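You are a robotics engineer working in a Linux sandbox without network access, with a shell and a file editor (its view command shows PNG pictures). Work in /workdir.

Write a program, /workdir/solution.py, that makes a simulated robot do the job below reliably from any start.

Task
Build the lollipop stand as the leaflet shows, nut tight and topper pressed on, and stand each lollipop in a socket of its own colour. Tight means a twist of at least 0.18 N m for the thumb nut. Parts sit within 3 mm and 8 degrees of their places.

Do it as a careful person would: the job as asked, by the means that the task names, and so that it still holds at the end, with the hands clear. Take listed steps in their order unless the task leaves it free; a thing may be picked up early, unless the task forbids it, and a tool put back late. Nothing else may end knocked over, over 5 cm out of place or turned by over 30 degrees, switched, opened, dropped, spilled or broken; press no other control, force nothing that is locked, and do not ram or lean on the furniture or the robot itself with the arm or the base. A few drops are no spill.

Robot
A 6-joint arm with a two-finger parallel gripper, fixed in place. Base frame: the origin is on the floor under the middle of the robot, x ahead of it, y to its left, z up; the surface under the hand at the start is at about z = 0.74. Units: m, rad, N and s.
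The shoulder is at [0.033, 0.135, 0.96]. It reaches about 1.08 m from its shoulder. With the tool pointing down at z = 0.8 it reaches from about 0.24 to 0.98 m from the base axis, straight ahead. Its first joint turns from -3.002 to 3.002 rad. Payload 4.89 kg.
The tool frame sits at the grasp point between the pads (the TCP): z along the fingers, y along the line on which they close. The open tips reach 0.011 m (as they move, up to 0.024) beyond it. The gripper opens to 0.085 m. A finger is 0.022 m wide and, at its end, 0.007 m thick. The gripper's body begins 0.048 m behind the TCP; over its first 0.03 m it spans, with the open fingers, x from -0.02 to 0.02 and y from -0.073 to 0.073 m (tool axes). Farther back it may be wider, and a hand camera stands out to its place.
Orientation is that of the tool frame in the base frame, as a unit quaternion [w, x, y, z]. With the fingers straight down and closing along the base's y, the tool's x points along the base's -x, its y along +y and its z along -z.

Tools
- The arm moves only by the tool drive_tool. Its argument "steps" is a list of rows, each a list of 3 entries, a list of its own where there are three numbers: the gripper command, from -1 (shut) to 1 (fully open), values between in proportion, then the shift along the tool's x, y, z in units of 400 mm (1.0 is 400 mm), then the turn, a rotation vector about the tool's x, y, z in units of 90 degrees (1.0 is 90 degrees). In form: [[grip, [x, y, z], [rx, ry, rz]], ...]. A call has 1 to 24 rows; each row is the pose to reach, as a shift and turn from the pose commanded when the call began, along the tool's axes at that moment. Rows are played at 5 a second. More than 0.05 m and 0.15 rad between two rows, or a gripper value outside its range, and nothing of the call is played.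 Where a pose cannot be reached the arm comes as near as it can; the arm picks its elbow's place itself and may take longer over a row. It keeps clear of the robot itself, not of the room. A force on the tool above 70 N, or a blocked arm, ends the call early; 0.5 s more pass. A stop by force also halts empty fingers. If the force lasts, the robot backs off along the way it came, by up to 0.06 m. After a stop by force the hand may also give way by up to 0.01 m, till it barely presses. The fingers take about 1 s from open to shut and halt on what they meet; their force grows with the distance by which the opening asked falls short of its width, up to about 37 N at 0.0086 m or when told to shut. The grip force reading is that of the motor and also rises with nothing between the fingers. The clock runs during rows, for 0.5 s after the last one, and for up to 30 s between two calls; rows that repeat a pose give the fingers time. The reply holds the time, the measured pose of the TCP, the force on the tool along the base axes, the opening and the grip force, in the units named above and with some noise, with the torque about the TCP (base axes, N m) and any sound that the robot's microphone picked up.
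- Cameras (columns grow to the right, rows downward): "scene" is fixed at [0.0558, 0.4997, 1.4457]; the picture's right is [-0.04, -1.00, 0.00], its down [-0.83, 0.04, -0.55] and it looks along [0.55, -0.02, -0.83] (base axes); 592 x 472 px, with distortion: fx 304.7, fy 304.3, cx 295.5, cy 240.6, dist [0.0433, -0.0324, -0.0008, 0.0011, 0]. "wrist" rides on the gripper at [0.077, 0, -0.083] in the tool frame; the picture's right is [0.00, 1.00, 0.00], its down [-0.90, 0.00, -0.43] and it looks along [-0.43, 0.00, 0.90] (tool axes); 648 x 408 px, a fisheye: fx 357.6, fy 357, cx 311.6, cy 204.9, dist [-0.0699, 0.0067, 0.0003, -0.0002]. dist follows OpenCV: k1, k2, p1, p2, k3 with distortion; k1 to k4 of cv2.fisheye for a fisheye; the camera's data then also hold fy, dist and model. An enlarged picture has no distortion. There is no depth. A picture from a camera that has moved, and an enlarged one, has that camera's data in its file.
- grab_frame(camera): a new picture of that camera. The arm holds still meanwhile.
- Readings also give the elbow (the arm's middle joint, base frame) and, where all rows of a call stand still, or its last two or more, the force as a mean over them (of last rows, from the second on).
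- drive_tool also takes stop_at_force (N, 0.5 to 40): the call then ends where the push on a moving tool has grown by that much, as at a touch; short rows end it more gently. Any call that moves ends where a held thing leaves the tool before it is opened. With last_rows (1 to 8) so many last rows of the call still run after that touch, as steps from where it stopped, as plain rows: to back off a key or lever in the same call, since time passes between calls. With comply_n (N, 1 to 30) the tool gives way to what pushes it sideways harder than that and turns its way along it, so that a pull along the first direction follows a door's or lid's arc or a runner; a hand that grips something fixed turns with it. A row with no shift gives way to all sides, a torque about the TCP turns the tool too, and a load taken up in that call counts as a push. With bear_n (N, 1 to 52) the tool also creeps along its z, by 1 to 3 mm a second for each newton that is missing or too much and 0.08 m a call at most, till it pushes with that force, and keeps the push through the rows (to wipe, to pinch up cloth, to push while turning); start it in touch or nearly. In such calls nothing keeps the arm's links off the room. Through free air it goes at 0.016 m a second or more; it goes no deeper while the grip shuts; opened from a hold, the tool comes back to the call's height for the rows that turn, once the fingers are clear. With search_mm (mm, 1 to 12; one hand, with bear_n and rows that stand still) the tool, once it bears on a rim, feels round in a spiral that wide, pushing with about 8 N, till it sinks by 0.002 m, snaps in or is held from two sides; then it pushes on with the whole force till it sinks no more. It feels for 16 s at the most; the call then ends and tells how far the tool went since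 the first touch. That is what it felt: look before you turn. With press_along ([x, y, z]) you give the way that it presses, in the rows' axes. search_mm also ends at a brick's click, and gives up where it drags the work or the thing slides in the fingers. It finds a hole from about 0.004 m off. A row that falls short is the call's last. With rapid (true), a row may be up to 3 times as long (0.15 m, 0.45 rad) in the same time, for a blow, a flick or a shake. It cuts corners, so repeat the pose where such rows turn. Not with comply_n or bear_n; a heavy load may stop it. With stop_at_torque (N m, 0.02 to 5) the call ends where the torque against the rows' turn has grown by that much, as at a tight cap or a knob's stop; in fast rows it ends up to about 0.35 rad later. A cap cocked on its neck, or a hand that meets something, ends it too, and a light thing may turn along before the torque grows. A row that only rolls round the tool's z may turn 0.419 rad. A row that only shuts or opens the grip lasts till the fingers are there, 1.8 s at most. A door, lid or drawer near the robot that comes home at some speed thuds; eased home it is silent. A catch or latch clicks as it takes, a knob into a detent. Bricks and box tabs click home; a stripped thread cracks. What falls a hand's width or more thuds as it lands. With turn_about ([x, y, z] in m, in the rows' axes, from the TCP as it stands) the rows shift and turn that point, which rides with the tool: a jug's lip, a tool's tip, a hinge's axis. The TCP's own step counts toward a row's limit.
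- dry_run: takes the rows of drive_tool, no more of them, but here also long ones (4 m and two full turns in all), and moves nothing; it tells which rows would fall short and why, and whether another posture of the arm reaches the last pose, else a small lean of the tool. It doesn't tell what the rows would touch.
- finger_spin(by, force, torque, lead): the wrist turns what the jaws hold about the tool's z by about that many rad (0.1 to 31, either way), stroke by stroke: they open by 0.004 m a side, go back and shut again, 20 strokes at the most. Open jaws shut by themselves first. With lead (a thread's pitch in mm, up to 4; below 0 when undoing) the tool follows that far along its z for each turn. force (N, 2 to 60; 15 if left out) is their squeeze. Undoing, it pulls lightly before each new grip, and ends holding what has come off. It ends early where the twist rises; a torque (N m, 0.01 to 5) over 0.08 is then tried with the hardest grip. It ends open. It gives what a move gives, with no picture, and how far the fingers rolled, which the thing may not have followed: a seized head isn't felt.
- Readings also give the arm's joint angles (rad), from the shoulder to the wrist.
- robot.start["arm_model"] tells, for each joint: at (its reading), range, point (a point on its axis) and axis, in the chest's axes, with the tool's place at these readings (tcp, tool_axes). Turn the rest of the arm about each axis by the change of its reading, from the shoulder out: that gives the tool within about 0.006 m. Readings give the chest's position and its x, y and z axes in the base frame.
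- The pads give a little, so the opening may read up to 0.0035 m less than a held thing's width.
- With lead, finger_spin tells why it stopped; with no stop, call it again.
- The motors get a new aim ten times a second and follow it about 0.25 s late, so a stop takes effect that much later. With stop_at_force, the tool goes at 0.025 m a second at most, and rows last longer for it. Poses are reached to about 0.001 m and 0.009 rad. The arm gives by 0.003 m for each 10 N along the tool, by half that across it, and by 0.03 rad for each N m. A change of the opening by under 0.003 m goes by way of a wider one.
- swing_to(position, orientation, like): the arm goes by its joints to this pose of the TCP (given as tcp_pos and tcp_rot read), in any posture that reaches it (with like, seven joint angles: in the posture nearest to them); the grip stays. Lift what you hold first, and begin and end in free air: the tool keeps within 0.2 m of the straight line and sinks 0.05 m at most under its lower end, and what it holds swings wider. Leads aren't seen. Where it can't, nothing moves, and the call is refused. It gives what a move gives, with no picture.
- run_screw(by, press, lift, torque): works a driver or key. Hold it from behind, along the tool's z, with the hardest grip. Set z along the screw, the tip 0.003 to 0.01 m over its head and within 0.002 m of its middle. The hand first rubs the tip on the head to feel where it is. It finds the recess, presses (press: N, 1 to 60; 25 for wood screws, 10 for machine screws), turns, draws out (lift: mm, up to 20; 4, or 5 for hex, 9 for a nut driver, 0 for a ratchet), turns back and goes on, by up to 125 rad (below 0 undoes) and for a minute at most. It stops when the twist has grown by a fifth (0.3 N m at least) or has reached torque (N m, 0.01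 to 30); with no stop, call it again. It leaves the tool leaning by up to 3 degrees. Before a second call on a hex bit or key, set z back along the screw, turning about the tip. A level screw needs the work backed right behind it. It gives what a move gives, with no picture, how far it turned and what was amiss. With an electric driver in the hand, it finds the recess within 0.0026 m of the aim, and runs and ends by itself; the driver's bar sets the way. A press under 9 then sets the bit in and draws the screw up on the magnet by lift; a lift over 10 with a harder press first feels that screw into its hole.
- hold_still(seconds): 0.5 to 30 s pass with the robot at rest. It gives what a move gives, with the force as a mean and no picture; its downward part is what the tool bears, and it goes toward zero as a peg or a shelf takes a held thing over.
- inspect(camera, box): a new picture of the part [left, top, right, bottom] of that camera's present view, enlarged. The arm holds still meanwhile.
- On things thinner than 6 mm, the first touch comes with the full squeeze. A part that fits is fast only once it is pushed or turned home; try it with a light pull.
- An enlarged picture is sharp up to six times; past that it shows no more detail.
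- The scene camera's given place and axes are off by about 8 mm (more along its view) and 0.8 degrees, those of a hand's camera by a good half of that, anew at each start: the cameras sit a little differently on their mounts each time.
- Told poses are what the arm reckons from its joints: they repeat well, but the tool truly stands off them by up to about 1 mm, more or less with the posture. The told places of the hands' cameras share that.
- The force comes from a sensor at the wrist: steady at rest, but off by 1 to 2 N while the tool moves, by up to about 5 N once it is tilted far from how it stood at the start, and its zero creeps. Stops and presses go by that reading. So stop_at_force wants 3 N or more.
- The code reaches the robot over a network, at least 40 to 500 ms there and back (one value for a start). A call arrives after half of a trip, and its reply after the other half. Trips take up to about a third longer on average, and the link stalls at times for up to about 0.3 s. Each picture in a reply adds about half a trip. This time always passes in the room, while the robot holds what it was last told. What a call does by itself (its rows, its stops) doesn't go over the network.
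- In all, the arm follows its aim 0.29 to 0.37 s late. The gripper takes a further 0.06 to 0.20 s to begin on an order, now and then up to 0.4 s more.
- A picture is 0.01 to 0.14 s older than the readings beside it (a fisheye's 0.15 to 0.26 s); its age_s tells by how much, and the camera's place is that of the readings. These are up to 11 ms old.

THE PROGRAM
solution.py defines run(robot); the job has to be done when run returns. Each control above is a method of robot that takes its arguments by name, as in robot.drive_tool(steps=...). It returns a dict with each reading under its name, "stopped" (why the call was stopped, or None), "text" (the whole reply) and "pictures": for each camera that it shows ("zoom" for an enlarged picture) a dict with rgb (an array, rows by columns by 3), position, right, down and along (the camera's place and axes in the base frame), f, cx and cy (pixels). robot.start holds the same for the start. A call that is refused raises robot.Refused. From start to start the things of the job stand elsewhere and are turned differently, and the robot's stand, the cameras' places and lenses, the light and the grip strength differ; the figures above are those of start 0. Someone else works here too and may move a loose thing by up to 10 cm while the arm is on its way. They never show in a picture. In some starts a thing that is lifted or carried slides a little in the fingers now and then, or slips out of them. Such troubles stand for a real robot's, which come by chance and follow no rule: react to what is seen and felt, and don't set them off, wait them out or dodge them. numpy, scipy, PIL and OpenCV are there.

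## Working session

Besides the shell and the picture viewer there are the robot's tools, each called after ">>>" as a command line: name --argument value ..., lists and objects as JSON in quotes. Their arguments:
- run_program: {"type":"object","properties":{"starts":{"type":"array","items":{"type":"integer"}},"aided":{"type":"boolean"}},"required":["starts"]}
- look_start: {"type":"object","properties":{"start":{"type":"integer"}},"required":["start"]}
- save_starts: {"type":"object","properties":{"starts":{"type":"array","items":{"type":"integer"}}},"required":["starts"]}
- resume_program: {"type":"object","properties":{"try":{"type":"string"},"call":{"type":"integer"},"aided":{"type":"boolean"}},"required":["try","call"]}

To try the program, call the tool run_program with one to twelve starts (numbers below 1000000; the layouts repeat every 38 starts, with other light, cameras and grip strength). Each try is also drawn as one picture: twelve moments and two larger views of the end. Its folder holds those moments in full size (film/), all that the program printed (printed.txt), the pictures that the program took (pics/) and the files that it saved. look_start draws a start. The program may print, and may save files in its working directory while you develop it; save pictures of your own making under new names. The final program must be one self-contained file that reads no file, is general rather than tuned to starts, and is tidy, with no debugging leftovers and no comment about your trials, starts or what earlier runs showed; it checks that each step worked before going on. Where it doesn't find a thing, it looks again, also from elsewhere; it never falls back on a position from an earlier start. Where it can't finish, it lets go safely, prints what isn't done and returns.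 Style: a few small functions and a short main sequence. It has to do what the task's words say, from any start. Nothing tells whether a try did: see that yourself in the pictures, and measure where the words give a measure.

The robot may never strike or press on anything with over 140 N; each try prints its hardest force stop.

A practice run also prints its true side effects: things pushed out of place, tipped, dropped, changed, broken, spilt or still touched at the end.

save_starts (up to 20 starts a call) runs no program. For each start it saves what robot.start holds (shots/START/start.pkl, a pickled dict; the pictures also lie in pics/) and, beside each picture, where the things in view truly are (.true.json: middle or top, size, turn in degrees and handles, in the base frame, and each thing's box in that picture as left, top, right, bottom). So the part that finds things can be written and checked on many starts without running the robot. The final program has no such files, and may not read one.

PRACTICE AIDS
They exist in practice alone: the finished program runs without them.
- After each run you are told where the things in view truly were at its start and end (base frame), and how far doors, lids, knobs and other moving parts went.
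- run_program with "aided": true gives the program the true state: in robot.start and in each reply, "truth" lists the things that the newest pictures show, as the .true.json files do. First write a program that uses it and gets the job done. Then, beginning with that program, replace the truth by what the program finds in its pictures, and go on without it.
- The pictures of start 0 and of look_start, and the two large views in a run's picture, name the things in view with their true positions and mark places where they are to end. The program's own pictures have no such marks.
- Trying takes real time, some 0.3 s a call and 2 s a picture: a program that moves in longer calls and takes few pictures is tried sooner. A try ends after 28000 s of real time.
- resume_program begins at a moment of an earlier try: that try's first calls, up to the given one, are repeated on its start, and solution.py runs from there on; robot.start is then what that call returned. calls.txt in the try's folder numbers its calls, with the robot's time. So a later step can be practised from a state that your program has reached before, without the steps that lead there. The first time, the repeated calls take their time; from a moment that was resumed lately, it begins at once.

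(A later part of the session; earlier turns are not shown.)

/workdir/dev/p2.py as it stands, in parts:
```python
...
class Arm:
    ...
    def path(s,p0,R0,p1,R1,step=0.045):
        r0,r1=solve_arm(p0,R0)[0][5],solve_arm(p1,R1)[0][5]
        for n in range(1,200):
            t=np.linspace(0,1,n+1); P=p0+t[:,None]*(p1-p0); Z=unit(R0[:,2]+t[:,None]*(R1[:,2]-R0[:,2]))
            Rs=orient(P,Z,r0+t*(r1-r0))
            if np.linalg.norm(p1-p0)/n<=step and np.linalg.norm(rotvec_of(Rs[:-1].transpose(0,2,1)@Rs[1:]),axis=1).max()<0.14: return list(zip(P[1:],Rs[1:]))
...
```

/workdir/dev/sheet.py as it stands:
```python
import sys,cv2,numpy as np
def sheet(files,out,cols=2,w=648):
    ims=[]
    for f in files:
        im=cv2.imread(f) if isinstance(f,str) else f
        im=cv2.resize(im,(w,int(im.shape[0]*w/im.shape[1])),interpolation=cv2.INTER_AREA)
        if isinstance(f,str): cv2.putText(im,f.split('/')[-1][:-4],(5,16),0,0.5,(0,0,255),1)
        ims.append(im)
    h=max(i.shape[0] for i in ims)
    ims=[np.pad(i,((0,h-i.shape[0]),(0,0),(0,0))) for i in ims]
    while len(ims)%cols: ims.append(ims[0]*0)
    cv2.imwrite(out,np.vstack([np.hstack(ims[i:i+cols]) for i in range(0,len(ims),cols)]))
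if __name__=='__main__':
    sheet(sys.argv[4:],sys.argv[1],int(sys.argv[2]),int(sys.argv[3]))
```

View /workdir/tmp/a.png

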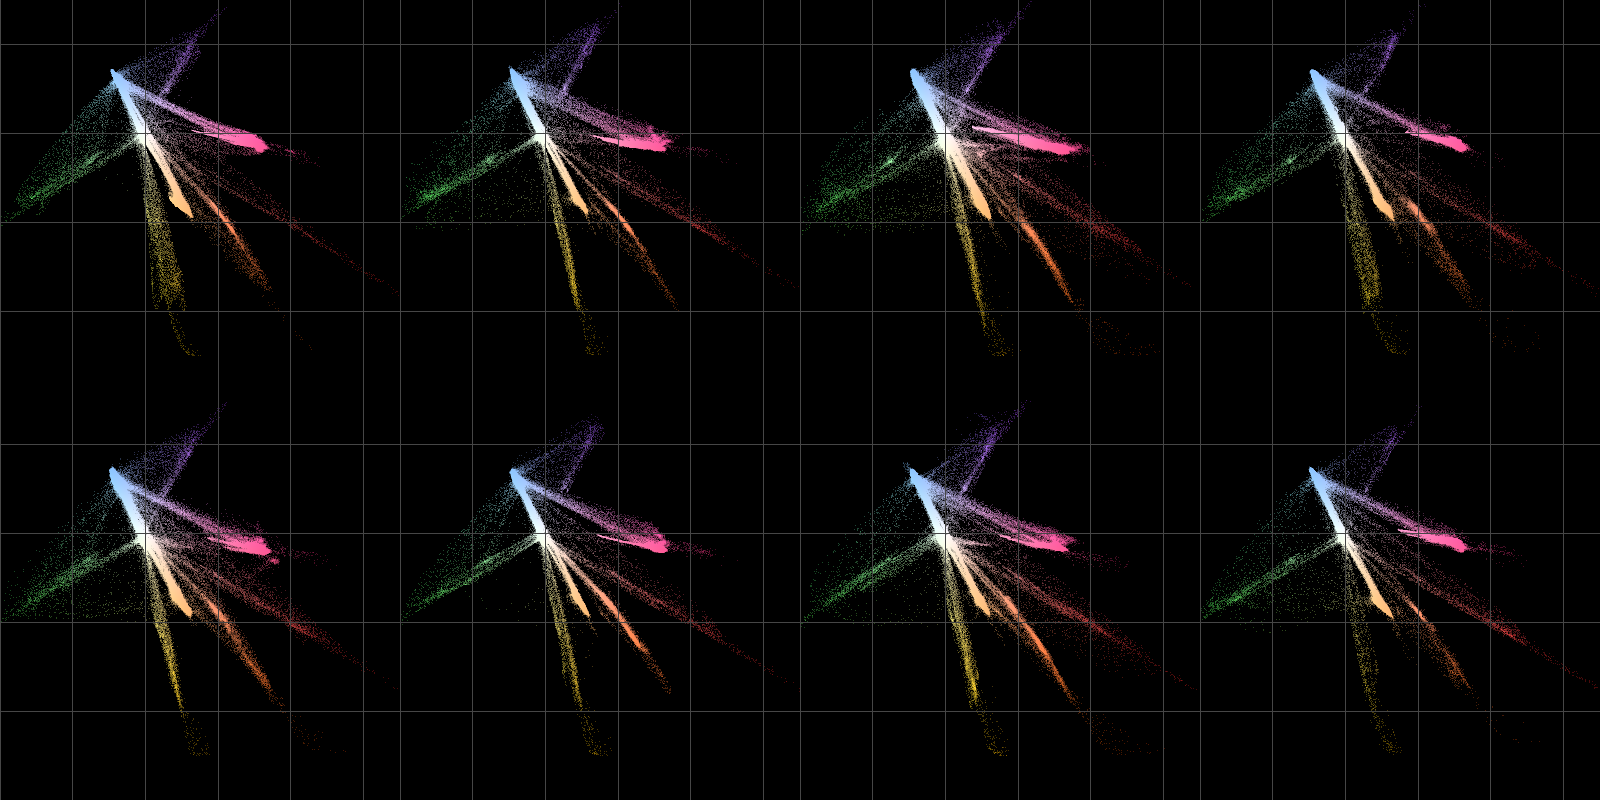

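```bash
cd /workdir; mv dev/src/10_arm.py dev/probe_kin.py; cat > dev/src/00_head.py <<'EOF'
"""Build the lollipop stand as the leaflet shows and stand the lollipops in their sockets.

Parts are found with the wrist camera: colours give a first guess and a model of each part is
then fitted to the edges in the pictures. Poses are 4 x 4 matrices in the base frame; a part's
own z runs along its axis, from the end that goes down in the finished stand.
"""
from collections import namedtuple
from dataclasses import dataclass

import cv2
import numpy as np
from scipy.optimize import least_squares
from scipy.spatial.transform import Rotation

cv2.setNumThreads(1)


class Trouble(Exception):
    """A step did not work."""


# ---------------------------------------------------------------- geometry

UP = np.array([0.0, 0.0, 1.0])
TABLE = 0.74


def unit(v):
    v = np.asarray(v, float)
    return v / np.maximum(np.linalg.norm(v, axis=-1, keepdims=True), 1e-12)


def heading(angle):
    angle = np.asarray(angle, float)
    return np.stack([np.cos(angle), np.sin(angle), 0 * angle], -1)


def bearing(v):
    return np.arctan2(v[..., 1], v[..., 0])


def angle_between(a, b):
    return np.arccos(np.clip((unit(a) * unit(b)).sum(-1), -1, 1))


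def turn(rotvec):
    return Rotation.from_rotvec(rotvec).as_matrix()


def rotvec_of(matrix):
    return Rotation.from_matrix(matrix).as_rotvec()


def swing(a, b):
    """The least rotation that takes direction a to direction b."""
    return turn(unit(np.cross(a, b)) * angle_between(a, b)[..., None])


def frame(place, axes=np.eye(3)):
    place, axes = np.asarray(place, float), np.asarray(axes, float)
    pose = np.zeros(np.broadcast_shapes(place.shape[:-1], axes.shape[:-2]) + (4, 4))
    pose[..., :3, :3], pose[..., :3, 3], pose[..., 3, 3] = axes, place, 1
    return pose


def place_of(pose):
    return pose[..., :3, 3]


def axis_of(pose):
    return pose[..., :3, 2]


def shifted(pose, by):
    return frame(place_of(pose) + by, pose[..., :3, :3])


def apply(pose, points):
    return np.asarray(points) @ np.swapaxes(pose[..., :3, :3], -1, -2) + pose[..., None, :3, 3]


def along(pose, height):
    """The point at this height on a pose's own z axis."""
    return place_of(pose) + height * axis_of(pose)


def twist(six):
    return frame(six[:3], turn(six[3:]))


def apart(a, b):
    """The level distance between points."""
    return np.linalg.norm((np.asarray(a) - b)[..., :2], axis=-1)


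EOF
cat > dev/src/20_vision.py <<'EOF'
# ---------------------------------------------------------------- pictures and model fitting

TABLE_RGB = np.array([75.0, 98.0, 122.0], np.float32)
HUES = {  # hue and its tolerance (degrees), least saturation
    "table": (-123, 30, 0.055), "wood": (58, 9, 0.11), "pink": (3, 12, 0.11), "red": (25, 10, 0.22),
    "orange": (43, 8, 0.2), "yellow": (79, 12, 0.15), "green": (155, 35, 0.1), "purple": (-58, 24, 0.1)}


class View:
    """An enlarged picture with its camera's pose; `blind` marks what the hand hides."""

    def __init__(self, picture, camera, balance):
        self.rgb = picture["rgb"].astype(np.float32) * balance
        self.camera, self.f = camera, picture["f"]
        self.middle = np.array([picture["cx"], picture["cy"]])
        self.blind = np.zeros(self.rgb.shape[:2], np.uint8)
        smooth = cv2.GaussianBlur(self.rgb, (0, 0), 0.8)
        self.light = smooth.mean(2)
        r, g, b = np.moveaxis(smooth / (3 * self.light[..., None] + 6), 2, 0)
        self.saturation, hue = cv2.cartToPolar(r - g, (r + g) / 2 - b, angleInDegrees=True)
        self.masks = {name: (abs((hue - mean + 180) % 360 - 180) < spread) & (self.saturation > least)
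                      for name, (mean, spread, least) in HUES.items()}
        table = self.masks["table"]
        self.level = np.median(self.light[table]) if table.mean() > 0.03 else 0.5 * np.percentile(self.light, 90)
        self.masks["grey"] = (self.saturation < 0.075) & ~table
        self.masks["white"] = (self.saturation < 0.1) & ~table & (self.light > 1.15 * self.level)
        self.masks["dark"] = (self.light < 0.8 * self.level) & ~table

    def depth(self, points):
        return (points - place_of(self.camera)) @ axis_of(self.camera)

    def project(self, points):
        local = (points - place_of(self.camera)) @ self.camera[:3, :3]
        return self.f * local[..., :2] / np.maximum(local[..., 2:], 0.01) + self.middle

    def lift(self, pixels, height):
        """The points at this height that the pixels show."""
        flat = (np.asarray(pixels) - self.middle) / self.f
        rays = np.concatenate([flat, np.ones_like(flat[..., :1])], -1) @ self.camera[:3, :3].T
        eye = place_of(self.camera)
        return eye + rays * (height - eye[2]) / np.minimum(rays[..., 2:], -0.05)

    def scale(self, point):
        """Pixels for a metre at this point."""
        return self.f / max(self.depth(point), 0.01)

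    def shows(self, points):
        return sample(1 - self.blind, self.project(points)) > 0.99


def sample(image, pixels):
    """The image's values at these pixels; zero outside it."""
    flat = np.asarray(pixels, np.float32).reshape(-1, 2)
    grid = np.pad(flat, ((0, -len(flat) % 256 or 256), (0, 0))).reshape(-1, 256, 2)
    values = cv2.remap(np.asarray(image, np.float32), grid, None, cv2.INTER_LINEAR)
    return values.reshape(-1, *image.shape[2:])[:len(flat)].reshape(np.shape(pixels)[:-1] + image.shape[2:])


def silhouette(view, pose, piece):
    """The corners of a convex piece's outline: in the piece's frame, and in the picture."""
    pixels = view.project(apply(pose, piece.points))
    corners = cv2.convexHull(pixels.astype(np.float32), returnPoints=False).ravel()
    return piece.points[corners], pixels[corners]


def sides(polygon):
    """Outward normals and lengths of a convex polygon's sides."""
    steps = np.roll(polygon, -1, 0) - polygon
    return unit(steps[:, ::-1] * [1, -1]), np.linalg.norm(steps, axis=1)


def outline(view, pose, shape):
    """For each coloured piece: visible points of its outline, with their normals in the picture."""
    hulls = [silhouette(view, pose, piece) for piece in shape]
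    covers = []
    for corners, polygon in hulls:
        nearness = 1 / np.maximum(view.depth(apply(pose, corners)), 0.01)
        plane = np.linalg.lstsq(np.c_[polygon, np.ones(len(polygon))], nearness, rcond=None)[0]
        normals = sides(polygon)[0]
        covers.append((normals, (normals * polygon).sum(1), plane, polygon.min(0) - 2, polygon.max(0) + 2))
    for piece, (corners, polygon), own in zip(shape, hulls, covers):
        if piece.colour is None or len(polygon) < 3:
            continue
        normals, lengths = sides(polygon)
        ends = np.cumsum(lengths)
        count = int(np.clip(ends[-1] / 4, 12, 120))
        marks = (np.arange(count) + 0.5) * ends[-1] / count
        side = np.searchsorted(ends, marks)
        share = ((ends[side] - marks) / lengths[side])[:, None]
        points = share * corners[side] + (1 - share) * corners[(side + 1) % len(corners)]
        world = apply(pose, points)
        pixels, depth = view.project(world), view.depth(world)
        seen = sample(1 - view.blind, pixels + 3 * normals[side]) * sample(1 - view.blind, pixels) > 0.99
        for other, (walls, limits, plane, low, high) in zip(shape, covers):
            if other is not piece and (low < own[4]).all() and (high > own[3]).all():
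                inside = (pixels @ walls.T - limits).max(1) < 1.5
                behind = (pixels @ plane[:2] + plane[2]) * (depth - 0.0005) > 1
                seen &= ~(inside & (behind | (other.colour == piece.colour)))
        if seen.any():
            yield piece.colour, points[seen], pixels[seen], normals[side][seen]


def find_edges(view, colour, pixels, normals, reach):
    """How far along each normal the colour ends, and whether a clear edge lies there."""
    offsets = np.arange(-reach - 4, reach + 4.1, 0.5)
    lines = pixels[:, None] + offsets[:, None] * normals[:, None]
    rgb = sample(view.rgb, lines)
    change = np.zeros(lines.shape[:2])
    change[:, 2:-2] = np.linalg.norm(rgb[:, 4:] - rgb[:, :-4], axis=2) / view.level
    if colour == "hole":
        light = np.log(rgb.mean(2) + 8)
        gate = np.clip(3 * (np.roll(light, -4, 1) - np.roll(light, 4, 1)), 0, 1)
    elif colour == "metal":
        gate = 1 - 0.7 * np.roll(sample(view.masks["pink"] | view.masks["table"], lines), 5, 1)
    else:
        share = cv2.blur(sample(view.masks[colour], lines), (5, 1))
        gate = np.roll(share, 5, 1) * (1 - 0.9 * np.roll(share, -5, 1))
    score = np.sqrt(change) * (gate + 0.03) * (1 - 0.4 * (offsets / (reach + 4)) ** 2)
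    rows = np.arange(len(pixels))[:, None]
    best = score[:, 8:-8].argmax(1)[:, None] + 8
    near = best + np.arange(-3, 4)
    around = near[rows, change[rows, near].argmax(1)[:, None]] + np.arange(-3, 4)
    weights = np.maximum(change[rows, around] - 0.6 * change[rows, around].max(1, keepdims=True), 0) + 1e-9
    clear = (gate[rows, best] > 0.3) & (change[rows, best] > 0.1)
    return (weights * offsets[around]).sum(1) / weights.sum(1), clear[:, 0]


Edges = namedtuple("Edges", "view points normals marks clear")


def match_edges(view, pose, shape, reach):
    """Pair the model's outline with the picture's edges, up to `reach` metres from it."""
    pixels_off = int(np.clip(reach * view.scale(place_of(pose)), 2, 45))
    parts = [(np.zeros((0, 3)), np.zeros((0, 2)), np.zeros(0), np.zeros(0, bool))]
    for colour, points, pixels, normals in outline(view, pose, shape):
        offsets, clear = find_edges(view, colour, pixels, normals, pixels_off)
        parts.append((points, normals, (pixels * normals).sum(1) + offsets, clear))
    return Edges(view, *map(np.concatenate, zip(*parts)))


def misses(edges, pose):
    return (edges.view.project(apply(pose, edges.points)) * edges.normals).sum(1) - edges.marks


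def fit(shape, pose, views, play, reach=0.004, pivot=0.0):
    """Fit a shape to the pictures. `play` is the expected error of the pose: three shifts and three
    turns along its own axes, about the height `pivot`. Returns it with the share of outline that matched."""
    start, back, state = pose @ frame(pivot * UP), frame(-pivot * UP), np.zeros(6)
    play = np.asarray(play, float)
    for stage in (reach, reach / 2, reach / 4, reach / 8):
        matches = [match_edges(view, pose, shape, stage) for view in views]
        clear = np.concatenate([edges.clear for edges in matches])
        soft = np.concatenate([np.full(len(edges.clear), max(0.6, 0.3 * stage * edges.view.scale(place_of(pose))))
                               for edges in matches])

        def errors(six):
            moved = start @ twist(six * play) @ back
            return np.concatenate([misses(edges, moved) for edges in matches])

        for _ in range(3):
            error = errors(state)
            slope = np.stack([(errors(state + 1e-3 * step) - error) / 1e-3 for step in np.eye(6)], 1)
            weight = 0.3 * clear / (1 + (error / soft) ** 2) ** 2
            state -= np.linalg.solve(slope.T @ (slope * weight[:, None]) + np.eye(6), slope.T @ (weight * error) + state)
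        pose = start @ twist(state * play) @ back
    return pose, (clear & (abs(errors(state)) < 2 * soft)).sum() / max(len(clear), 25)


EOF
cat > dev/devlib.py <<'EOF'
import sys,pickle,glob,os
sys.path.insert(0,'/workdir/dev')
from sheet import sheet
def load_src(upto='99'):
    src=''.join(open(f).read() for f in sorted(glob.glob('/workdir/dev/src/*.py')) if os.path.basename(f)[:2]<=upto)
    open('/workdir/tmp/allsrc.py','w').write(src); return compile(src,'/workdir/tmp/allsrc.py','exec')
def cam_of(pic):
    import numpy as np
    from scipy.spatial.transform import Rotation
    T=np.eye(4); T[:3,:3]=Rotation.from_matrix(np.column_stack([pic['right'],pic['down'],pic['along']])).as_matrix(); T[:3,3]=pic['position']; return T
def truth_of(s):
    t=s['truth']; return t['things'] if isinstance(t,dict) else t
EOF
cat > dev/t_cal.py <<'EOF'
from devlib import *
exec(load_src('20'))
np.set_printoptions(precision=2,suppress=True,linewidth=200)
Piece=namedtuple('Piece','colour points')
def lathe(colour,*rings,at=(0,0),n=48):
    a=heading(np.arange(n)*2*np.pi/n); return Piece(colour,np.concatenate([r*a+[*at,h] for r,h in rings]))
def box(colour,lo,hi):
    return Piece(colour,np.array([[x,y,z] for x in(lo[0],hi[0]) for y in (lo[1],hi[1]) for z in (lo[2],hi[2])],float))
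def balance_of(pic):
    rgb=cv2.blur(pic['rgb'].astype(np.float32),(3,3)); c=rgb/(rgb.sum(2,keepdims=True)+1)
    t=np.median(rgb[(c[...,2]-c[...,0]>0.06)&(rgb.sum(2)>100)],0); return TABLE_RGB/t
def foot_shape(r=0.07,z0=0.002,z1=0.0085,fil=0.0015):
    return [lathe('pink',(r,z0),(r,z1),(r-fil*.3,z1+fil*.7),(r-fil,z1+fil),n=96),box(None,(-.008,-.005,.01),(.008,.005,.16)),lathe(None,(.0035,.16),(.0035,.195))]
def calibrate(views,told,pose,shape,zs=0.002,fix0=None):
    st=np.zeros(9); sc=np.r_[[.005]*3,[.01]*3,.01,.01,zs]
    for reach in (0.008,0.003,0.001,0.0005):
        for v,t in zip(views,told): v.camera=t@twist(st[:6]*sc[:6])
        P=shifted(pose,st[6:]*sc[6:])
        M=[match_edges(v,fit(shape,P,[v],[.01,.01,.005,1e-6,1e-6,1e-6],0.01)[0] if reach>.005 else P,shape,min(reach,.003)) for v in views]
        def res(x):
            for v,t in zip(views,told): v.camera=t@twist(x[:6]*sc[:6])
            return np.concatenate([misses(e,shifted(pose,x[6:]*sc[6:]))[e.clear] for e in M]+[x])
        r=least_squares(res,st,loss='soft_l1',f_scale=.7); st=r.x
    e=res(st)
    return twist(st[:6]*sc[:6]),shifted(pose,st[6:]*sc[6:]),st*sc,np.sqrt(np.mean(np.minimum(e**2,4))),[float(np.round(np.median(abs(misses(m,shifted(pose,st[6:]*sc[6:])))),2)) for m in M]
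if __name__=='__main__':
  out={}
  for n in (0,1,2,3,9,15,19,29,31,33):
    S=pickle.load(open(f'/workdir/runs/006_start{n}/shots.pkl','rb'))
    bal=balance_of(S[2]['pic']); F=[s for s in S if s['tag']=='foot']
    f=[x for x in truth_of(F[0]) if x['name']=='stand foot'][0]
    pose=frame([*f['centre'][:2],TABLE],turn([0,0,np.radians(f['yaw'])]))
    told=[cam_of(s['pic']) for s in F]; views=[View(s['pic'],t,bal) for s,t in zip(F,told)]
    fix,P,x,rms,med=calibrate(views,told,pose,foot_shape())
    # the closed tips in the tool frame
    s=[s for s in S if s['tag']=='tips'][0]; g=s['pic']['rgb'].astype('f').mean(2)
    print(n,x[:3]*1e3,np.degrees(x[3:6]),'foot',x[6:]*1e3,'rms %.2f'%rms,med)
    out[n]=(fix,P,bal)
  pickle.dump(out,open('/workdir/tmp/cal006.pkl','wb'))
EOF
cd dev; time python3 t_cal.py
```

```text
0 [1.68 0.86 1.28] [-0.09 -0.    0.41] foot [-0.13 -0.96  0.06] rms 0.59 [0.25, 0.34, 0.42, 0.6, 0.66, 0.27, 0.43]
1 [-2.72  1.52 -9.9 ] [ 0.19  0.45 -0.13] foot [-0.95 -0.6   0.38] rms 0.41 [0.36, 0.56, 0.29, 0.22, 0.28, 0.22, 0.22]
2 [-0.96 -1.67 -7.62] [ 0.6  -0.92  0.2 ] foot [-0.87  0.21  1.36] rms 0.71 [0.65, 0.63, 0.61, 0.43, 0.61, 0.26, 0.26]
3 [ 7.24  4.75 -1.71] [-0.01 -0.35  0.13] foot [0.01 0.3  1.57] rms 0.51 [0.32, 0.36, 0.52, 0.57, 0.23, 0.32, 0.45]
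9 [-4.15  5.07  1.81] [0.12 0.08 0.46] foot [ 0.08 -0.33  1.55] rms 0.70 [0.31, 0.46, 0.83, 0.56, 0.76, 0.22, 0.37]
15 [ 4.89 -5.4   3.63] [0.28 0.25 0.37] foot [ 0.4   0.24 -0.46] rms 0.51 [0.28, 0.74, 0.34, 0.27, 0.48, 0.22, 0.36]
19 [ 1.67  2.64 -1.7 ] [ 0.3  -0.08 -0.37] foot [0.75 0.47 0.49] rms 0.53 [0.29, 0.26, 0.43, 0.5, 0.61, 0.21, 0.24]
29 [5.13 2.35 0.06] [0.25 0.13 0.4 ] foot [-1.01  0.13  0.61] rms 0.53 [0.34, 0.69, 0.28, 0.41, 0.37, 0.36, 0.21]
31 [-0.88  0.23 -1.66] [-0.28 -0.31 -0.28] foot [ 0.61 -0.16 -1.33] rms 0.87 [0.46, 0.25, 0.86, 0.43, 0.66, 0.28, 1.13]
33 [ 0.03  0.37 -1.54] [ 0.11 -0.15 -0.13] foot [ 0.12  0.28 -0.93] rms 0.92 [0.3, 0.37, 0.42, 1.47, 1.31, 0.26, 1.03]
real	0m5.260s
user	0m4.964s
sys	0m0.347s
```

```bash
cd /workdir/dev; cat > t_tips.py <<'EOF'
from t_cal import *
np.set_printoptions(precision=4,suppress=True,linewidth=200)
Ms=[]
for i in range(38):
    s=pickle.load(open(f'../shots/{i}/start.pkl','rb')); m=s['arm_model']
    T=frame(s['tcp_pos'],Rotation.from_matrix(np.array(m['tool_axes']).T).as_matrix())
    M=np.linalg.inv(T)@cam_of(s['pictures']['wrist']); Ms.append(np.r_[M[:3,3],rotvec_of(M[:3,:3])])
Ms=np.array(Ms); print(Ms.mean(0),Ms.std(0)); MOUNT=twist(Ms.mean(0)); print(MOUNT)
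cal=pickle.load(open('../tmp/cal006.pkl','rb'))
for n,(fix,P,bal) in cal.items():
    S=pickle.load(open(f'/workdir/runs/006_start{n}/shots.pkl','rb'))
    s=[s for s in S if s['tag']=='tips'][0]; v=View(s['pic'],MOUNT@fix,bal)
    pad=[box('metal',(-.011,-.0072,-.012),(.011,.0072,.0245))]
    g=(~v.masks['table']).astype('u1'); g=cv2.morphologyEx(g,cv2.MORPH_OPEN,np.ones((7,7)))
    k,l,st,_=cv2.connectedComponentsWithStats(g); m=l==l[640,324]
    top=np.where(m.any(1))[0][0]; cols=np.where(m[top+25])[0]; 
    def onx(u,vv):
        d=v.camera[:3,:3]@np.r_[(np.array([u,vv])-v.middle)/v.f,1]; e=place_of(v.camera); return (e+d*(0.011-e[0])/d[0])*1e3
    print(n,onx(cols[0],top+25)[1].round(2),onx(cols[-1],top+25)[1].round(2),'mid',onx(cols.mean(),top).round(2))
EOF
python3 t_tips.py
```

```text
[ 0.0768 -0.0002 -0.0832 -0.3489 -0.3489  1.5424] [0.0004 0.0003 0.0006 0.0009 0.001  0.0011]
[[ 0.0001 -0.9027 -0.4304  0.0768]
 [ 1.      0.0001  0.     -0.0002]
 [ 0.     -0.4304  0.9027 -0.0832]
 [ 0.      0.      0.      1.    ]]
0 -5.67 5.4 mid [11.   -0.15 19.87]
1 -5.57 5.51 mid [11.    0.02 19.45]
2 -4.01 7.08 mid [11.    1.6  17.73]
3 -5.52 5.59 mid [11.   -0.1  18.59]
9 -5.75 5.16 mid [11.   -0.2  18.26]
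15 -6.13 4.95 mid [11.   -0.67 21.3 ]
19 -4.71 6.31 mid [11.    0.77 19.58]
29 -5.22 5.92 mid [11.    0.27 19.61]
31 -5.41 5.68 mid [11.    0.15 21.67]
33 -5.51 5.64 mid [11.    0.07 21.31]
```

```bash
cd /workdir/dev; cat > t_tips.py <<'EOF'
from t_cal import *
np.set_printoptions(precision=2,suppress=True,linewidth=200)
cal=pickle.load(open('../tmp/cal006.pkl','rb'))
def mount_of(S):
    Ms=[np.linalg.inv(frame(s['p'],s['R']))@cam_of(s['pic']) for s in S if s['tag']!='leaflet']
    Ms=np.array([np.r_[M[:3,3],rotvec_of(M[:3,:3])] for M in Ms]); return Ms
def tips(S,MOUNT,fix,bal):
    s=[s for s in S if s['tag']=='tips'][0]; v=View(s['pic'],MOUNT@fix,bal)
    g=(~v.masks['table']).astype('u1'); g=cv2.morphologyEx(g,cv2.MORPH_OPEN,np.ones((7,7)))
    k,l,st,_=cv2.connectedComponentsWithStats(g); m=l==l[640,324]
    top=np.where(m.any(1))[0][0]; cols=np.where(m[top+25])[0]; 
    def onz(u,vv):
        d=v.camera[:3,:3]@np.r_[(np.array([u,vv])-v.middle)/v.f,1]; e=place_of(v.camera); return (e+d*(0.0195-e[2])/d[2])*1e3
    return onz(cols.mean(),top)[:2]
if __name__=='__main__':
  for n,(fix,P,bal) in cal.items():
    S=pickle.load(open(f'/workdir/runs/006_start{n}/shots.pkl','rb')); Ms=mount_of(S); MOUNT=twist(Ms.mean(0))
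    print(n,Ms.mean(0)*1e3,Ms.std(0)*1e3,'mid',tips(S,MOUNT,fix,bal))
EOF
python3 t_tips.py
```

```text
0 [  77.01   -0.21  -83.21 -348.55 -348.64 1541.58] [0.29 0.31 0.19 1.27 1.08 0.83] mid [11.44 -0.17]
1 [  77.21   -0.03  -83.31 -349.32 -348.71 1543.5 ] [0.4  0.52 0.14 1.2  1.58 2.11] mid [11.25  0.15]
2 [  76.84    0.11  -83.39 -349.23 -347.7  1540.29] [0.26 0.33 0.17 1.07 1.56 0.72] mid [9.76 2.11]
3 [  76.76    0.15  -83.28 -348.95 -348.57 1543.27] [0.3  0.34 0.26 1.17 0.87 0.81] mid [10.36  0.13]
9 [  76.91   -0.11  -83.28 -348.46 -348.17 1543.73] [0.28 0.23 0.22 1.22 1.6  1.22] mid [10.39 -0.13]
15 [  76.95    0.    -83.37 -349.26 -348.36 1543.49] [0.34 0.44 0.24 1.3  1.55 1.09] mid [12.27 -0.4 ]
19 [  76.73    0.14  -83.35 -348.13 -348.71 1543.92] [0.38 0.28 0.15 1.54 0.65 0.82] mid [10.94  0.96]
29 [  76.86    0.09  -83.36 -348.48 -348.7  1544.29] [0.25 0.27 0.21 1.32 1.18 1.11] mid [11.05  0.42]
31 [  76.76    0.03  -83.41 -348.99 -349.12 1543.39] [0.31 0.3  0.2  1.56 1.32 0.82] mid [12.11  0.27]
33 [  77.02   -0.12  -83.2  -349.74 -348.44 1542.06] [0.29 0.31 0.21 1.11 0.85 0.64] mid [12.26  0.21]
```

```bash
cd /workdir/dev; cat > t_cmd.py <<'EOF'
from t_cal import *
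np.set_printoptions(precision=2,suppress=True,linewidth=200)
def down(az,tilt=0.0):
    x=heading(np.float64(az)); z=-UP
    return np.column_stack([x,np.cross(z,x),z])@turn([0,tilt,0])
def cmds(n):
    st=pickle.load(open(f'/workdir/runs/006_start{n}/start.pkl','rb'))
    c=np.array([x for x in truth_of(st) if x['name']=='stand foot'][0]['centre']); az=np.arctan2(c[1],c[0]-0.06); C=[]
    for d in (-0.42,0.12,0.12,0.66,0.66):
        p=np.array([.06,0,0])+0.72*heading(az+d); p[2]=1.19; C.append(frame(p,down(az+d+np.pi,0.15)))
    for roll,tilt,off,z in [(-2.4,0,0.077,1.0),(-1.2,0,0.0,0.98),(0,0,0.077,0.98),(0,-0.45,-0.04,0.98),(1.2,0.3,0.1,1.0),(2.4,0,0.03,1.08),(2.4,0,0.077,0.98),(2.4,0,0.077,0.98)]:
        C.append(frame(np.r_[c[:2],z]-off*heading(az+np.pi+roll),down(az+np.pi+roll,tilt)))
    return C
M0=twist(np.array([76.9,0,-83.3,-348.9,-348.9,1543.0])/1e3)
if __name__=='__main__':
  for n in (0,2):
    S=pickle.load(open(f'/workdir/runs/006_start{n}/shots.pkl','rb'))
    for s,C in zip(S,cmds(n)):
        T=cam_of(s['pic'])@np.linalg.inv(M0)
        print(n,s['tag'],'cam-cmd',(place_of(T)-place_of(C))*1e3,rotvec_of(T[:3,:3]@C[:3,:3].T)*1e3,'read-cmd',(s['p']-place_of(C))*1e3,rotvec_of(s['R']@C[:3,:3].T)*1e3)
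EOF
python3 t_cmd.py
```

```text
0 survey cam-cmd [ 0.14 -0.52 -0.54] [-0.12 -2.01 -1.77] read-cmd [-0.33 -0.15 -0.5 ] [ 0.42 -1.52 -3.35]
0 survey cam-cmd [-0.75 -0.2  -0.32] [-2.6   0.78  0.24] read-cmd [-0.58  0.46 -0.1 ] [-1.56  0.08 -2.6 ]
0 wide cam-cmd [-0.58 -0.21 -0.44] [-2.67  1.25  0.05] read-cmd [-0.58  0.46 -0.1 ] [-1.56  0.08 -2.6 ]
0 survey cam-cmd [-0.74 -0.65 -0.44] [-1.15  1.67  5.18] read-cmd [-0.92 -0.08 -0.5 ] [-0.29  1.45  4.59]
0 tips cam-cmd [-0.64 -0.64 -0.43] [-0.98  1.83  5.  ] read-cmd [-0.92 -0.08 -0.5 ] [-0.29  1.45  4.59]
0 foot cam-cmd [-0.09 -0.34 -0.58] [-1.68 -3.27  0.46] read-cmd [-0.16  0.28 -0.5 ] [-0.08 -2.83 -1.45]
0 foot cam-cmd [-0.8  -0.86 -0.52] [-5.21 -3.1   3.45] read-cmd [-0.9 -0.6 -0.5] [-4.33 -1.11  2.88]
0 foot cam-cmd [ 0.05 -0.47 -0.48] [-2.5   0.85  0.19] read-cmd [-0.16 -0.03 -0.5 ] [-3.36  2.95 -0.82]
0 foot cam-cmd [-0.35 -0.53 -0.78] [-0.07 -2.47 -0.36] read-cmd [-0.7  -0.34 -0.6 ] [ 2.78 -1.65 -1.84]
0 foot cam-cmd [-0.57 -0.73 -0.91] [-4.23 -0.57  2.31] read-cmd [-0.55 -0.18 -0.5 ] [-3.28  1.43  1.2 ]
0 foot cam-cmd [-0.6  -0.65  0.13] [-0.48 -0.89 -0.12] read-cmd [-0.72 -0.23  0.4 ] [ 0.   0.  -0.5]
0 foot cam-cmd [-0.23 -0.7  -0.56] [-1.96 -0.89 -0.84] read-cmd [-0.34 -0.5  -0.7 ] [-2.   -0.03 -2.5 ]
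0 post cam-cmd [-0.24 -0.68 -0.45] [-1.75 -0.75 -0.84] read-cmd [-0.34 -0.5  -0.7 ] [-2.   -0.03 -2.5 ]
2 survey cam-cmd [-0.35 -0.53 -0.15] [ 2.5  -1.04 -1.09] read-cmd [-0.03 -1.21 -0.2 ] [ 4.24 -0.26 -3.6 ]
2 survey cam-cmd [ 0.98 -0.79  0.05] [-1.34  0.85  2.57] read-cmd [ 1.46 -1.    0.2 ] [-0.39 -0.6  -0.14]
2 wide cam-cmd [ 0.89 -0.89  0.15] [-1.31  0.77  2.59] read-cmd [ 1.46 -1.    0.2 ] [-0.39 -0.6  -0.14]
2 survey cam-cmd [ 0.28 -0.45 -0.02] [ 1.18 -4.17  4.28] read-cmd [ 0.98 -0.63  0.  ] [ 2.4  -5.87  0.15]
2 tips cam-cmd [ 0.36 -0.35 -0.12] [ 1.17 -3.89  4.17] read-cmd [ 0.98 -0.63  0.  ] [ 2.4  -5.87  0.15]
2 foot cam-cmd [-0.1  -0.15  0.18] [2.17 3.44 2.19] read-cmd [ 0.37 -0.22 -0.2 ] [ 3.05  2.59 -1.5 ]
2 foot cam-cmd [0.23 0.81 0.41] [ 1.93 -1.23  5.39] read-cmd [0.6 0.7 0.4] [ 3.86 -1.05  3.24]
2 foot cam-cmd [0.63 0.72 0.35] [-1.63  4.49  0.34] read-cmd [0.78 0.49 0.5 ] [-1.31  3.78 -2.81]
2 foot cam-cmd [-0.62  1.   -0.49] [ 1.63 -4.38  2.22] read-cmd [-0.26  0.53 -0.4 ] [ 2.44 -5.77 -1.99]
2 foot cam-cmd [-0.24  0.51  0.05] [-0.05  3.74  3.5 ] read-cmd [0.44 0.64 0.2 ] [1.15 1.99 1.17]
2 foot cam-cmd [-0.37 -0.23  0.32] [ 4.33 -2.62  2.78] read-cmd [ 0.42 -0.05  0.  ] [ 5.85 -4.22  1.02]
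2 foot cam-cmd [0.17 0.37 0.03] [0.76 0.3  1.16] read-cmd [ 0.38  0.53 -0.4 ] [ 2.   -0.08 -0.98]
2 post cam-cmd [0.17 0.4  0.03] [1.07 0.31 1.09] read-cmd [ 0.38  0.53 -0.4 ] [ 2.   -0.08 -0.98]
```

```bash
cd /workdir/dev; cat > t_cal2.py <<'EOF'
from t_cmd import *
cal=pickle.load(open('../tmp/cal006.pkl','rb'))
def tip_px(S,bal):
    s=[s for s in S if s['tag']=='tips'][0]; v=View(s['pic'],np.eye(4),bal)
    g=(~v.masks['table']).astype('u1'); g=cv2.morphologyEx(g,cv2.MORPH_OPEN,np.ones((7,7)))
    k,l,st,_=cv2.connectedComponentsWithStats(g); m=l==l[640,324]
    top=np.where(m.any(1))[0][0]; cols=np.where(m[top+25])[0]; return v,np.array([cols.mean(),top])
for n,(fix,P,bal) in cal.items():
    S=pickle.load(open(f'/workdir/runs/006_start{n}/shots.pkl','rb')); F=[s for s in S if s['tag']=='foot']
    tv,px=tip_px(S,bal)
    told=[cam_of(s['pic']) for s in F]; views=[View(s['pic'],t@fix,bal) for s,t in zip(F,told)]
    M=[match_edges(v,P,foot_shape(),0.001) for v in views]
    # per-view free fit
    free=np.array([place_of(fit(foot_shape(),P,[v],[.01,.01,.01,1e-6,1e-6,1e-6],0.002)[0])-place_of(P) for v in views])*1e3
    line=[n,'z-dev',free[:,2].mean().round(2),free[:,2].std().round(2)]
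    for mode,w in (('cam',0),('read',0),('cam',30)):
        T=told if mode=='cam' else [frame(s['p'],s['R'])@M0 for s in F]
        sc=np.r_[[.005]*3,[.01]*3,.01,.01,.002]
        def res(x):
            f=twist(x[:6]*sc[:6]); tv.camera=M0@f
            for v,t in zip(views,T): v.camera=t@f
            return np.concatenate([misses(e,shifted(P,x[6:]*sc[6:]))[e.clear] for e in M]+[x,w*(tv.project(np.array([.01105,0,.0195]))-px)/3])
        r=least_squares(res,np.zeros(9)); e=res(r.x); x=r.x*sc
        line+=[mode,w,np.sqrt(np.mean(e[:-11]**2)).round(2)]
        if mode=='cam': line+=[np.degrees(x[3:6]),((P[2,3]+x[8]-.74)*1e3).round(1)]
    print(*line)
EOF
python3 t_cal2.py
```

```text
0 z-dev 0.01 0.32 cam 0 0.59 [-0.09  0.01  0.42] 0.0 read 0 0.58 cam 30 0.59 [-0.06 -0.    0.4 ] 0.1
1 z-dev -0.09 0.23 cam 0 0.4 [ 0.19  0.44 -0.13] 0.4 read 0 0.99 cam 30 0.41 [ 0.18  0.47 -0.1 ] 0.4
2 z-dev -0.01 0.29 cam 0 0.72 [ 0.61 -0.91  0.22] 1.4 read 0 1.42 cam 30 0.9 [ 0.39 -0.67  0.55] 1.0
3 z-dev -0.08 0.34 cam 0 0.51 [-0.01 -0.36  0.14] 1.6 read 0 0.5 cam 30 0.53 [-0.11 -0.36  0.13] 1.4
9 z-dev -0.09 0.24 cam 0 0.7 [0.12 0.07 0.47] 1.5 read 0 0.9 cam 30 0.73 [-0.02  0.06  0.47] 1.2
15 z-dev -0.08 0.28 cam 0 0.51 [0.28 0.26 0.38] -0.5 read 0 0.73 cam 30 0.61 [0.49 0.18 0.29] -0.1
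19 z-dev -0.06 0.48 cam 0 0.56 [ 0.3  -0.08 -0.34] 0.6 read 0 0.75 cam 30 0.6 [ 0.3   0.04 -0.17] 0.5
29 z-dev -0.16 0.34 cam 0 0.53 [0.24 0.13 0.4 ] 0.6 read 0 0.59 cam 30 0.54 [0.25 0.19 0.47] 0.6
31 z-dev 0.03 0.48 cam 0 0.97 [-0.38 -0.32 -0.28] -1.5 read 0 1.09 cam 30 1.07 [-0.08 -0.28 -0.21] -0.9
33 z-dev 0.01 0.21 cam 0 0.98 [ 0.08 -0.11 -0.08] -1.0 read 0 0.62 cam 30 1.03 [ 0.3  -0.13 -0.1 ] -0.7
```

```bash
cd /workdir/dev
cat > t_dims.py <<'EOF'
from t_cal import *
np.set_printoptions(precision=2,suppress=True,linewidth=200)
fix,P0,bal=pickle.load(open('../tmp/cal006.pkl','rb'))[0]
S=[s for s in pickle.load(open('../runs/004_start0/shots.pkl','rb')) if 'dist' not in s['pic']]
S6=pickle.load(open('../runs/006_start0/shots.pkl','rb'))
def V(s): return View(s['pic'],cam_of(s['pic'])@fix,bal)
VS=[V(s) for s in S]; V6=[V(s) for s in S6[:-1]]
def draw(v,shape,pose,crop=True,size=420):
    im=np.clip(v.rgb,0,255).astype('u1')[:,:,::-1]; pts=[p for _,_,p,_ in outline(v,pose,shape)]
    if not pts: return np.zeros((size,size,3),'u1')
    pts=np.concatenate(pts); c=(pts.min(0)+pts.max(0))/2; h=max(np.ptp(pts,axis=0))*.6+6; k=size/2/h
    im=cv2.warpAffine(im,np.array([[k,0,size/2-k*c[0]],[0,k,size/2-k*c[1]]]),(size,size),flags=cv2.INTER_CUBIC)
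    for p in pts: cv2.circle(im,tuple(np.round((p-c)*k+size/2).astype(int)),1,(0,255,0),-1)
    return im
def pfit(make,params,views,reach=(.004,.002,.001,.0005),hold=()):
    names=[k for k in params if k not in hold]; x=np.array([params[k] for k in names],float); x0=x.copy()
    mk=lambda x: make(**{**params,**dict(zip(names,x))})
    for rc in reach:
        shape,pose=mk(x); E=[]
        for v in views:
            for i,pc in enumerate(shape):
                if pc.colour is None: continue
                sh=[p if j==i else Piece(None if p.colour!=pc.colour else p.colour,p.points) for j,p in enumerate(shape)]
                own=silhouette(v,pose,pc)[1]; w=sides(own)[0]
                for col,pts,px,nm in outline(v,pose,sh):
                    if abs((px@w.T-(w*own).sum(1)).max(1)).max()>0.5: continue
                    off,ok=find_edges(v,col,px,nm,int(np.clip(rc*v.scale(place_of(pose)),2,40)))
                    if ok.any(): E.append((v,i,(px+off[:,None]*nm)[ok]))
        def res(x):
            shape,pose=mk(x); out=[]
            for v,i,q in E:
                poly=silhouette(v,pose,shape[i])[1]; w=sides(poly)[0]; out.append((q@w.T-(w*poly).sum(1)).max(1))
            return np.concatenate(out+[(x-x0)*.05])
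        def jac(x):
            r=res(x); return np.stack([(res(x+.02*e)-r)/.02 for e in np.eye(len(x))],1)
        x=least_squares(res,x,jac,loss='cauchy',f_scale=1+rc*1000,max_nfev=12).x
    print({k:round(float(v),2) for k,v in zip(names,x)},'med',np.median(abs(res(x))).round(2))
    return mk(x)
def mm(colour,*rings,at=(0,0),n=48): return lathe(colour,*[(r/1e3,h/1e3) for r,h in rings],at=np.array(at)/1e3,n=n)
def mbox(colour,lo,hi): return box(colour,np.array(lo)/1e3,np.array(hi)/1e3)
def at(x,y,z,yaw): return frame(np.array([x,y,z])/1e3,turn([0,0,np.radians(yaw)]))
def ball(colour,r,h): return mm(colour,*[(r*np.sin(t),h-r*np.cos(t)) for t in np.linspace(.05,np.pi-.05,25)])
if __name__=='__main__':
    print([(i,s['tag']) for i,s in enumerate(S)])
    ims=[]
    def tier(cols):
        def make(x,y,z,yaw,R,th,rs,ro,hs,hb,a0,sx,sy,rh):
            sh=[mm('white',(R,0),(R,th)),mm('white',(rh,th),(rh,hb)),mbox('hole',(-sx,-sy,hb),(sx,sy,hb))]
            sh[1]=Piece(None,sh[1].points)
            for k,c in enumerate(cols): 
                a=np.radians(a0+k*360/len(cols)); sh.append(mm(c,(ro,th),(ro,hs),at=(rs*np.cos(a),rs*np.sin(a))))
            return sh,at(x,y,z,yaw)
        return make
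    # socket bearings first
    for v,c,yaw,cols in ((VS[7],(.368,.63),-41,('red','green','yellow')),(VS[9],(.584,.728),-150,('orange','purple'))):
        for col in cols:
            k,l,st,ce=cv2.connectedComponentsWithStats(v.masks[col].astype('u1'))
            for i in range(1,k):
                p=v.lift(ce[i],.757)[:2]-c
                if st[i,4]>500 and np.hypot(*p)<.09: print(col,np.hypot(*p).round(4),((np.degrees(bearing(p))-yaw)%360).round(1))
EOF
python3 t_dims.py
```

```text
[(0, 'leaflet'), (1, ''), (2, ''), (3, ''), (4, ''), (5, 'post'), (6, 'post side'), (7, 'large'), (8, ''), (9, 'small'), (10, 'short'), (11, 'collar'), (12, 'tray'), (13, 'nut'), (14, 'rack'), (15, 'lolly')]
red 0.0758 179.1
red 0.0764 359.0
green 0.0769 299.5
green 0.0755 119.7
yellow 0.0757 240.5
yellow 0.0753 59.1
orange 0.0428 315.0
orange 0.0446 133.9
purple 0.0451 46.1
purple 0.044 223.6
```

```bash
cd /workdir/dev; cat > t_dims2.py <<'EOF'
from t_dims import *
ims=[]
def tier(cols):
    def make(x,y,z,yaw,R,th,rs,ro,hs,hb,a0,sx,sy,rh):
        sh=[mm('white',(R,0),(R,th)),mm(None,(rh,th),(rh,hb)),mbox('hole',(-sx,-sy,hb),(sx,sy,hb))]
        for k,c in enumerate(cols): 
            a=np.radians(a0+k*360/len(cols)); sh.append(mm(c,(ro,th),(ro,hs),at=(rs*np.cos(a),rs*np.sin(a))))
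        return sh,at(x,y,z,yaw)
    return make
def show(r,vs): ims.extend(draw(v,*r) for v in vs)
r=pfit(tier(['red','yellow','green']*2),dict(x=368,y=630,z=740,yaw=-41,R=88,th=5,rs=76,ro=7,hs=25,hb=30,a0=0,sx=7.5,sy=4.5,rh=16),[VS[7],VS[8],VS[12]],hold=['rh']); show(r,[VS[7]])
def hub(x,y,rh): return [mm('white',(rh,30))],at(x,y,r[1][2,3]*1e3,0)
r=pfit(tier(['purple','orange']*2),dict(x=584,y=728,z=740,yaw=-150,R=55,th=5,rs=44,ro=7,hs=25,hb=30,a0=45,sx=7.5,sy=4.5,rh=16),[VS[9],VS[10],VS[7]],hold=['rh']); show(r,[VS[9]])
v=VS[8]; print('hub',np.linalg.norm(np.diff(v.lift(np.array([[793-648,1022-648],[1103-648,1022-648.]]),.77),axis=0)))
def post(x,y,yaw,sx,sy,h,rs,top,ch): return [mbox('metal',(-sx,-sy,h-ch),(sx,sy,h-ch)),mm('metal',(rs,h),(rs,top-1),(rs-1,top))],at(x,y,740,yaw)
F=[v for v,s in zip(V6,S6) if s['tag'] in('foot','post')]
r=pfit(post,dict(x=P0[0,3]*1e3,y=P0[1,3]*1e3,yaw=-45,sx=7,sy=4,h=158,rs=3,top=194,ch=1),F+[VS[5]],hold=['ch']); show(r,[VS[5],F[3],F[-1]])
def foot(x,y,z,R,z0,z1,fil): return foot_shape(R/1e3,z0/1e3,z1/1e3,fil/1e3),at(x,y,z,-45)
r=pfit(foot,dict(x=P0[0,3]*1e3,y=P0[1,3]*1e3,z=740,R=70,z0=2,z1=8.5,fil=1.5),F[:-1]+[VS[6]],hold=['z']); show(r,[VS[6]])
def lolly(x,y,z,yaw,pitch,rb,rband,wb,L,rs,rn,hn):
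    sh=[ball('orange',rb,0),mm('orange',(rband,-wb),(rband,wb)),mm('orange',(2.5,-14),(rn,-hn)),mm('white',(rs,-hn),(rs,-L+.7),(rs-.7,-L))]
    return sh,at(x,y,z,yaw)@frame([0,0,0],turn([0,np.radians(pitch),0]))
r=pfit(lolly,dict(x=502+2.5,y=332-33,z=753.5,yaw=-86,pitch=82,rb=13,rband=13.5,wb=2.5,L=81,rs=2,rn=5,hn=23),[VS[15],VS[6]]+V6[:2]); show(r,[VS[15]])
def topper(x,y,rb,hb,rband,wb,rs): return [ball('pink',rb,hb),mm('white',(rband,hb-wb),(rband,hb+wb)),mm('pink',(rs,0),(rs,hb))],at(x,y,740,0)
v=VS[12]; c=v.lift(np.array([370,326.]),.795); print(c)
r=pfit(topper,dict(x=c[0]*1e3,y=c[1]*1e3,rb=23,hb=52,rband=24,wb=3,rs=9),[VS[12],VS[7]]+V6[:4],reach=(.01,.006,.003,.001)); show(r,[VS[12],V6[1],V6[3]])
def disc(col,n):
    def make(x,y,R,h,rh,yaw): return [mm(col,(R,h),n=n),mm('hole',(rh,h))],at(x,y,740,yaw)
    return make
r=pfit(disc('grey',48),dict(x=242,y=865,R=14,h=8,rh=3.4,yaw=0),[VS[11]],hold=['h','yaw']); show(r,[VS[11]])
r=pfit(disc('dark',12),dict(x=231,y=529,R=15,h=14,rh=3,yaw=79),[VS[13]],hold=['h']); show(r,[VS[13]])
def sleeve(x,y,R,rh): return [mm('pink',(R,0),(R,60)),mm('hole',(rh,60))],at(x,y,740,0)
r=pfit(sleeve,dict(x=410,y=459,R=13.5,rh=8.5),[VS[6],V6[1]]); 
sheet(ims,'../tmp/a.png',4,400)
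EOF
python3 t_dims2.py
```

```text
{'x': 368.82, 'y': 629.47, 'z': 743.12, 'yaw': -41.47, 'R': 89.03, 'th': -0.83, 'rs': 76.78, 'ro': 7.26, 'hs': 20.68, 'hb': 25.2, 'a0': -0.02, 'sx': 7.6, 'sy': 4.57} med 0.21
{'x': 584.56, 'y': 727.2, 'z': 745.01, 'yaw': -150.31, 'R': 55.24, 'th': -0.1, 'rs': 44.08, 'ro': 7.42, 'hs': 20.51, 'hb': 25.23, 'a0': 45.01, 'sx': 7.49, 'sy': 4.5} med 0.31
hub 0.03184549800016432
{'x': 551.63, 'y': 480.26, 'yaw': -45.1, 'sx': 7.02, 'sy': 4.0, 'h': 158.52, 'rs': 3.02, 'top': 193.01} med 0.47
{'x': 551.88, 'y': 480.05, 'R': 69.94, 'z0': 1.5, 'z1': 8.88, 'fil': 1.66} med 0.38
{'x': 506.0, 'y': 297.4, 'z': 753.23, 'yaw': -84.09, 'pitch': 82.08, 'rb': 12.91, 'rband': 13.5, 'wb': 2.5, 'L': 80.9, 'rs': 1.97, 'rn': 4.67, 'hn': 23.09} med 0.24
[0.23 0.7  0.8 ]
{'x': 233.89, 'y': 694.7, 'rb': 23.5, 'hb': 61.31, 'rband': 25.2, 'wb': 3.23, 'rs': 6.49} med 0.43
{'x': 241.61, 'y': 864.08, 'R': 14.01, 'rh': 3.5} med 0.14
{'x': 230.89, 'y': 528.32, 'R': 15.02, 'rh': 3.27, 'yaw': 78.62} med 0.08
{'x': 409.97, 'y': 457.88, 'R': 13.65, 'rh': 8.42} med 0.11
```

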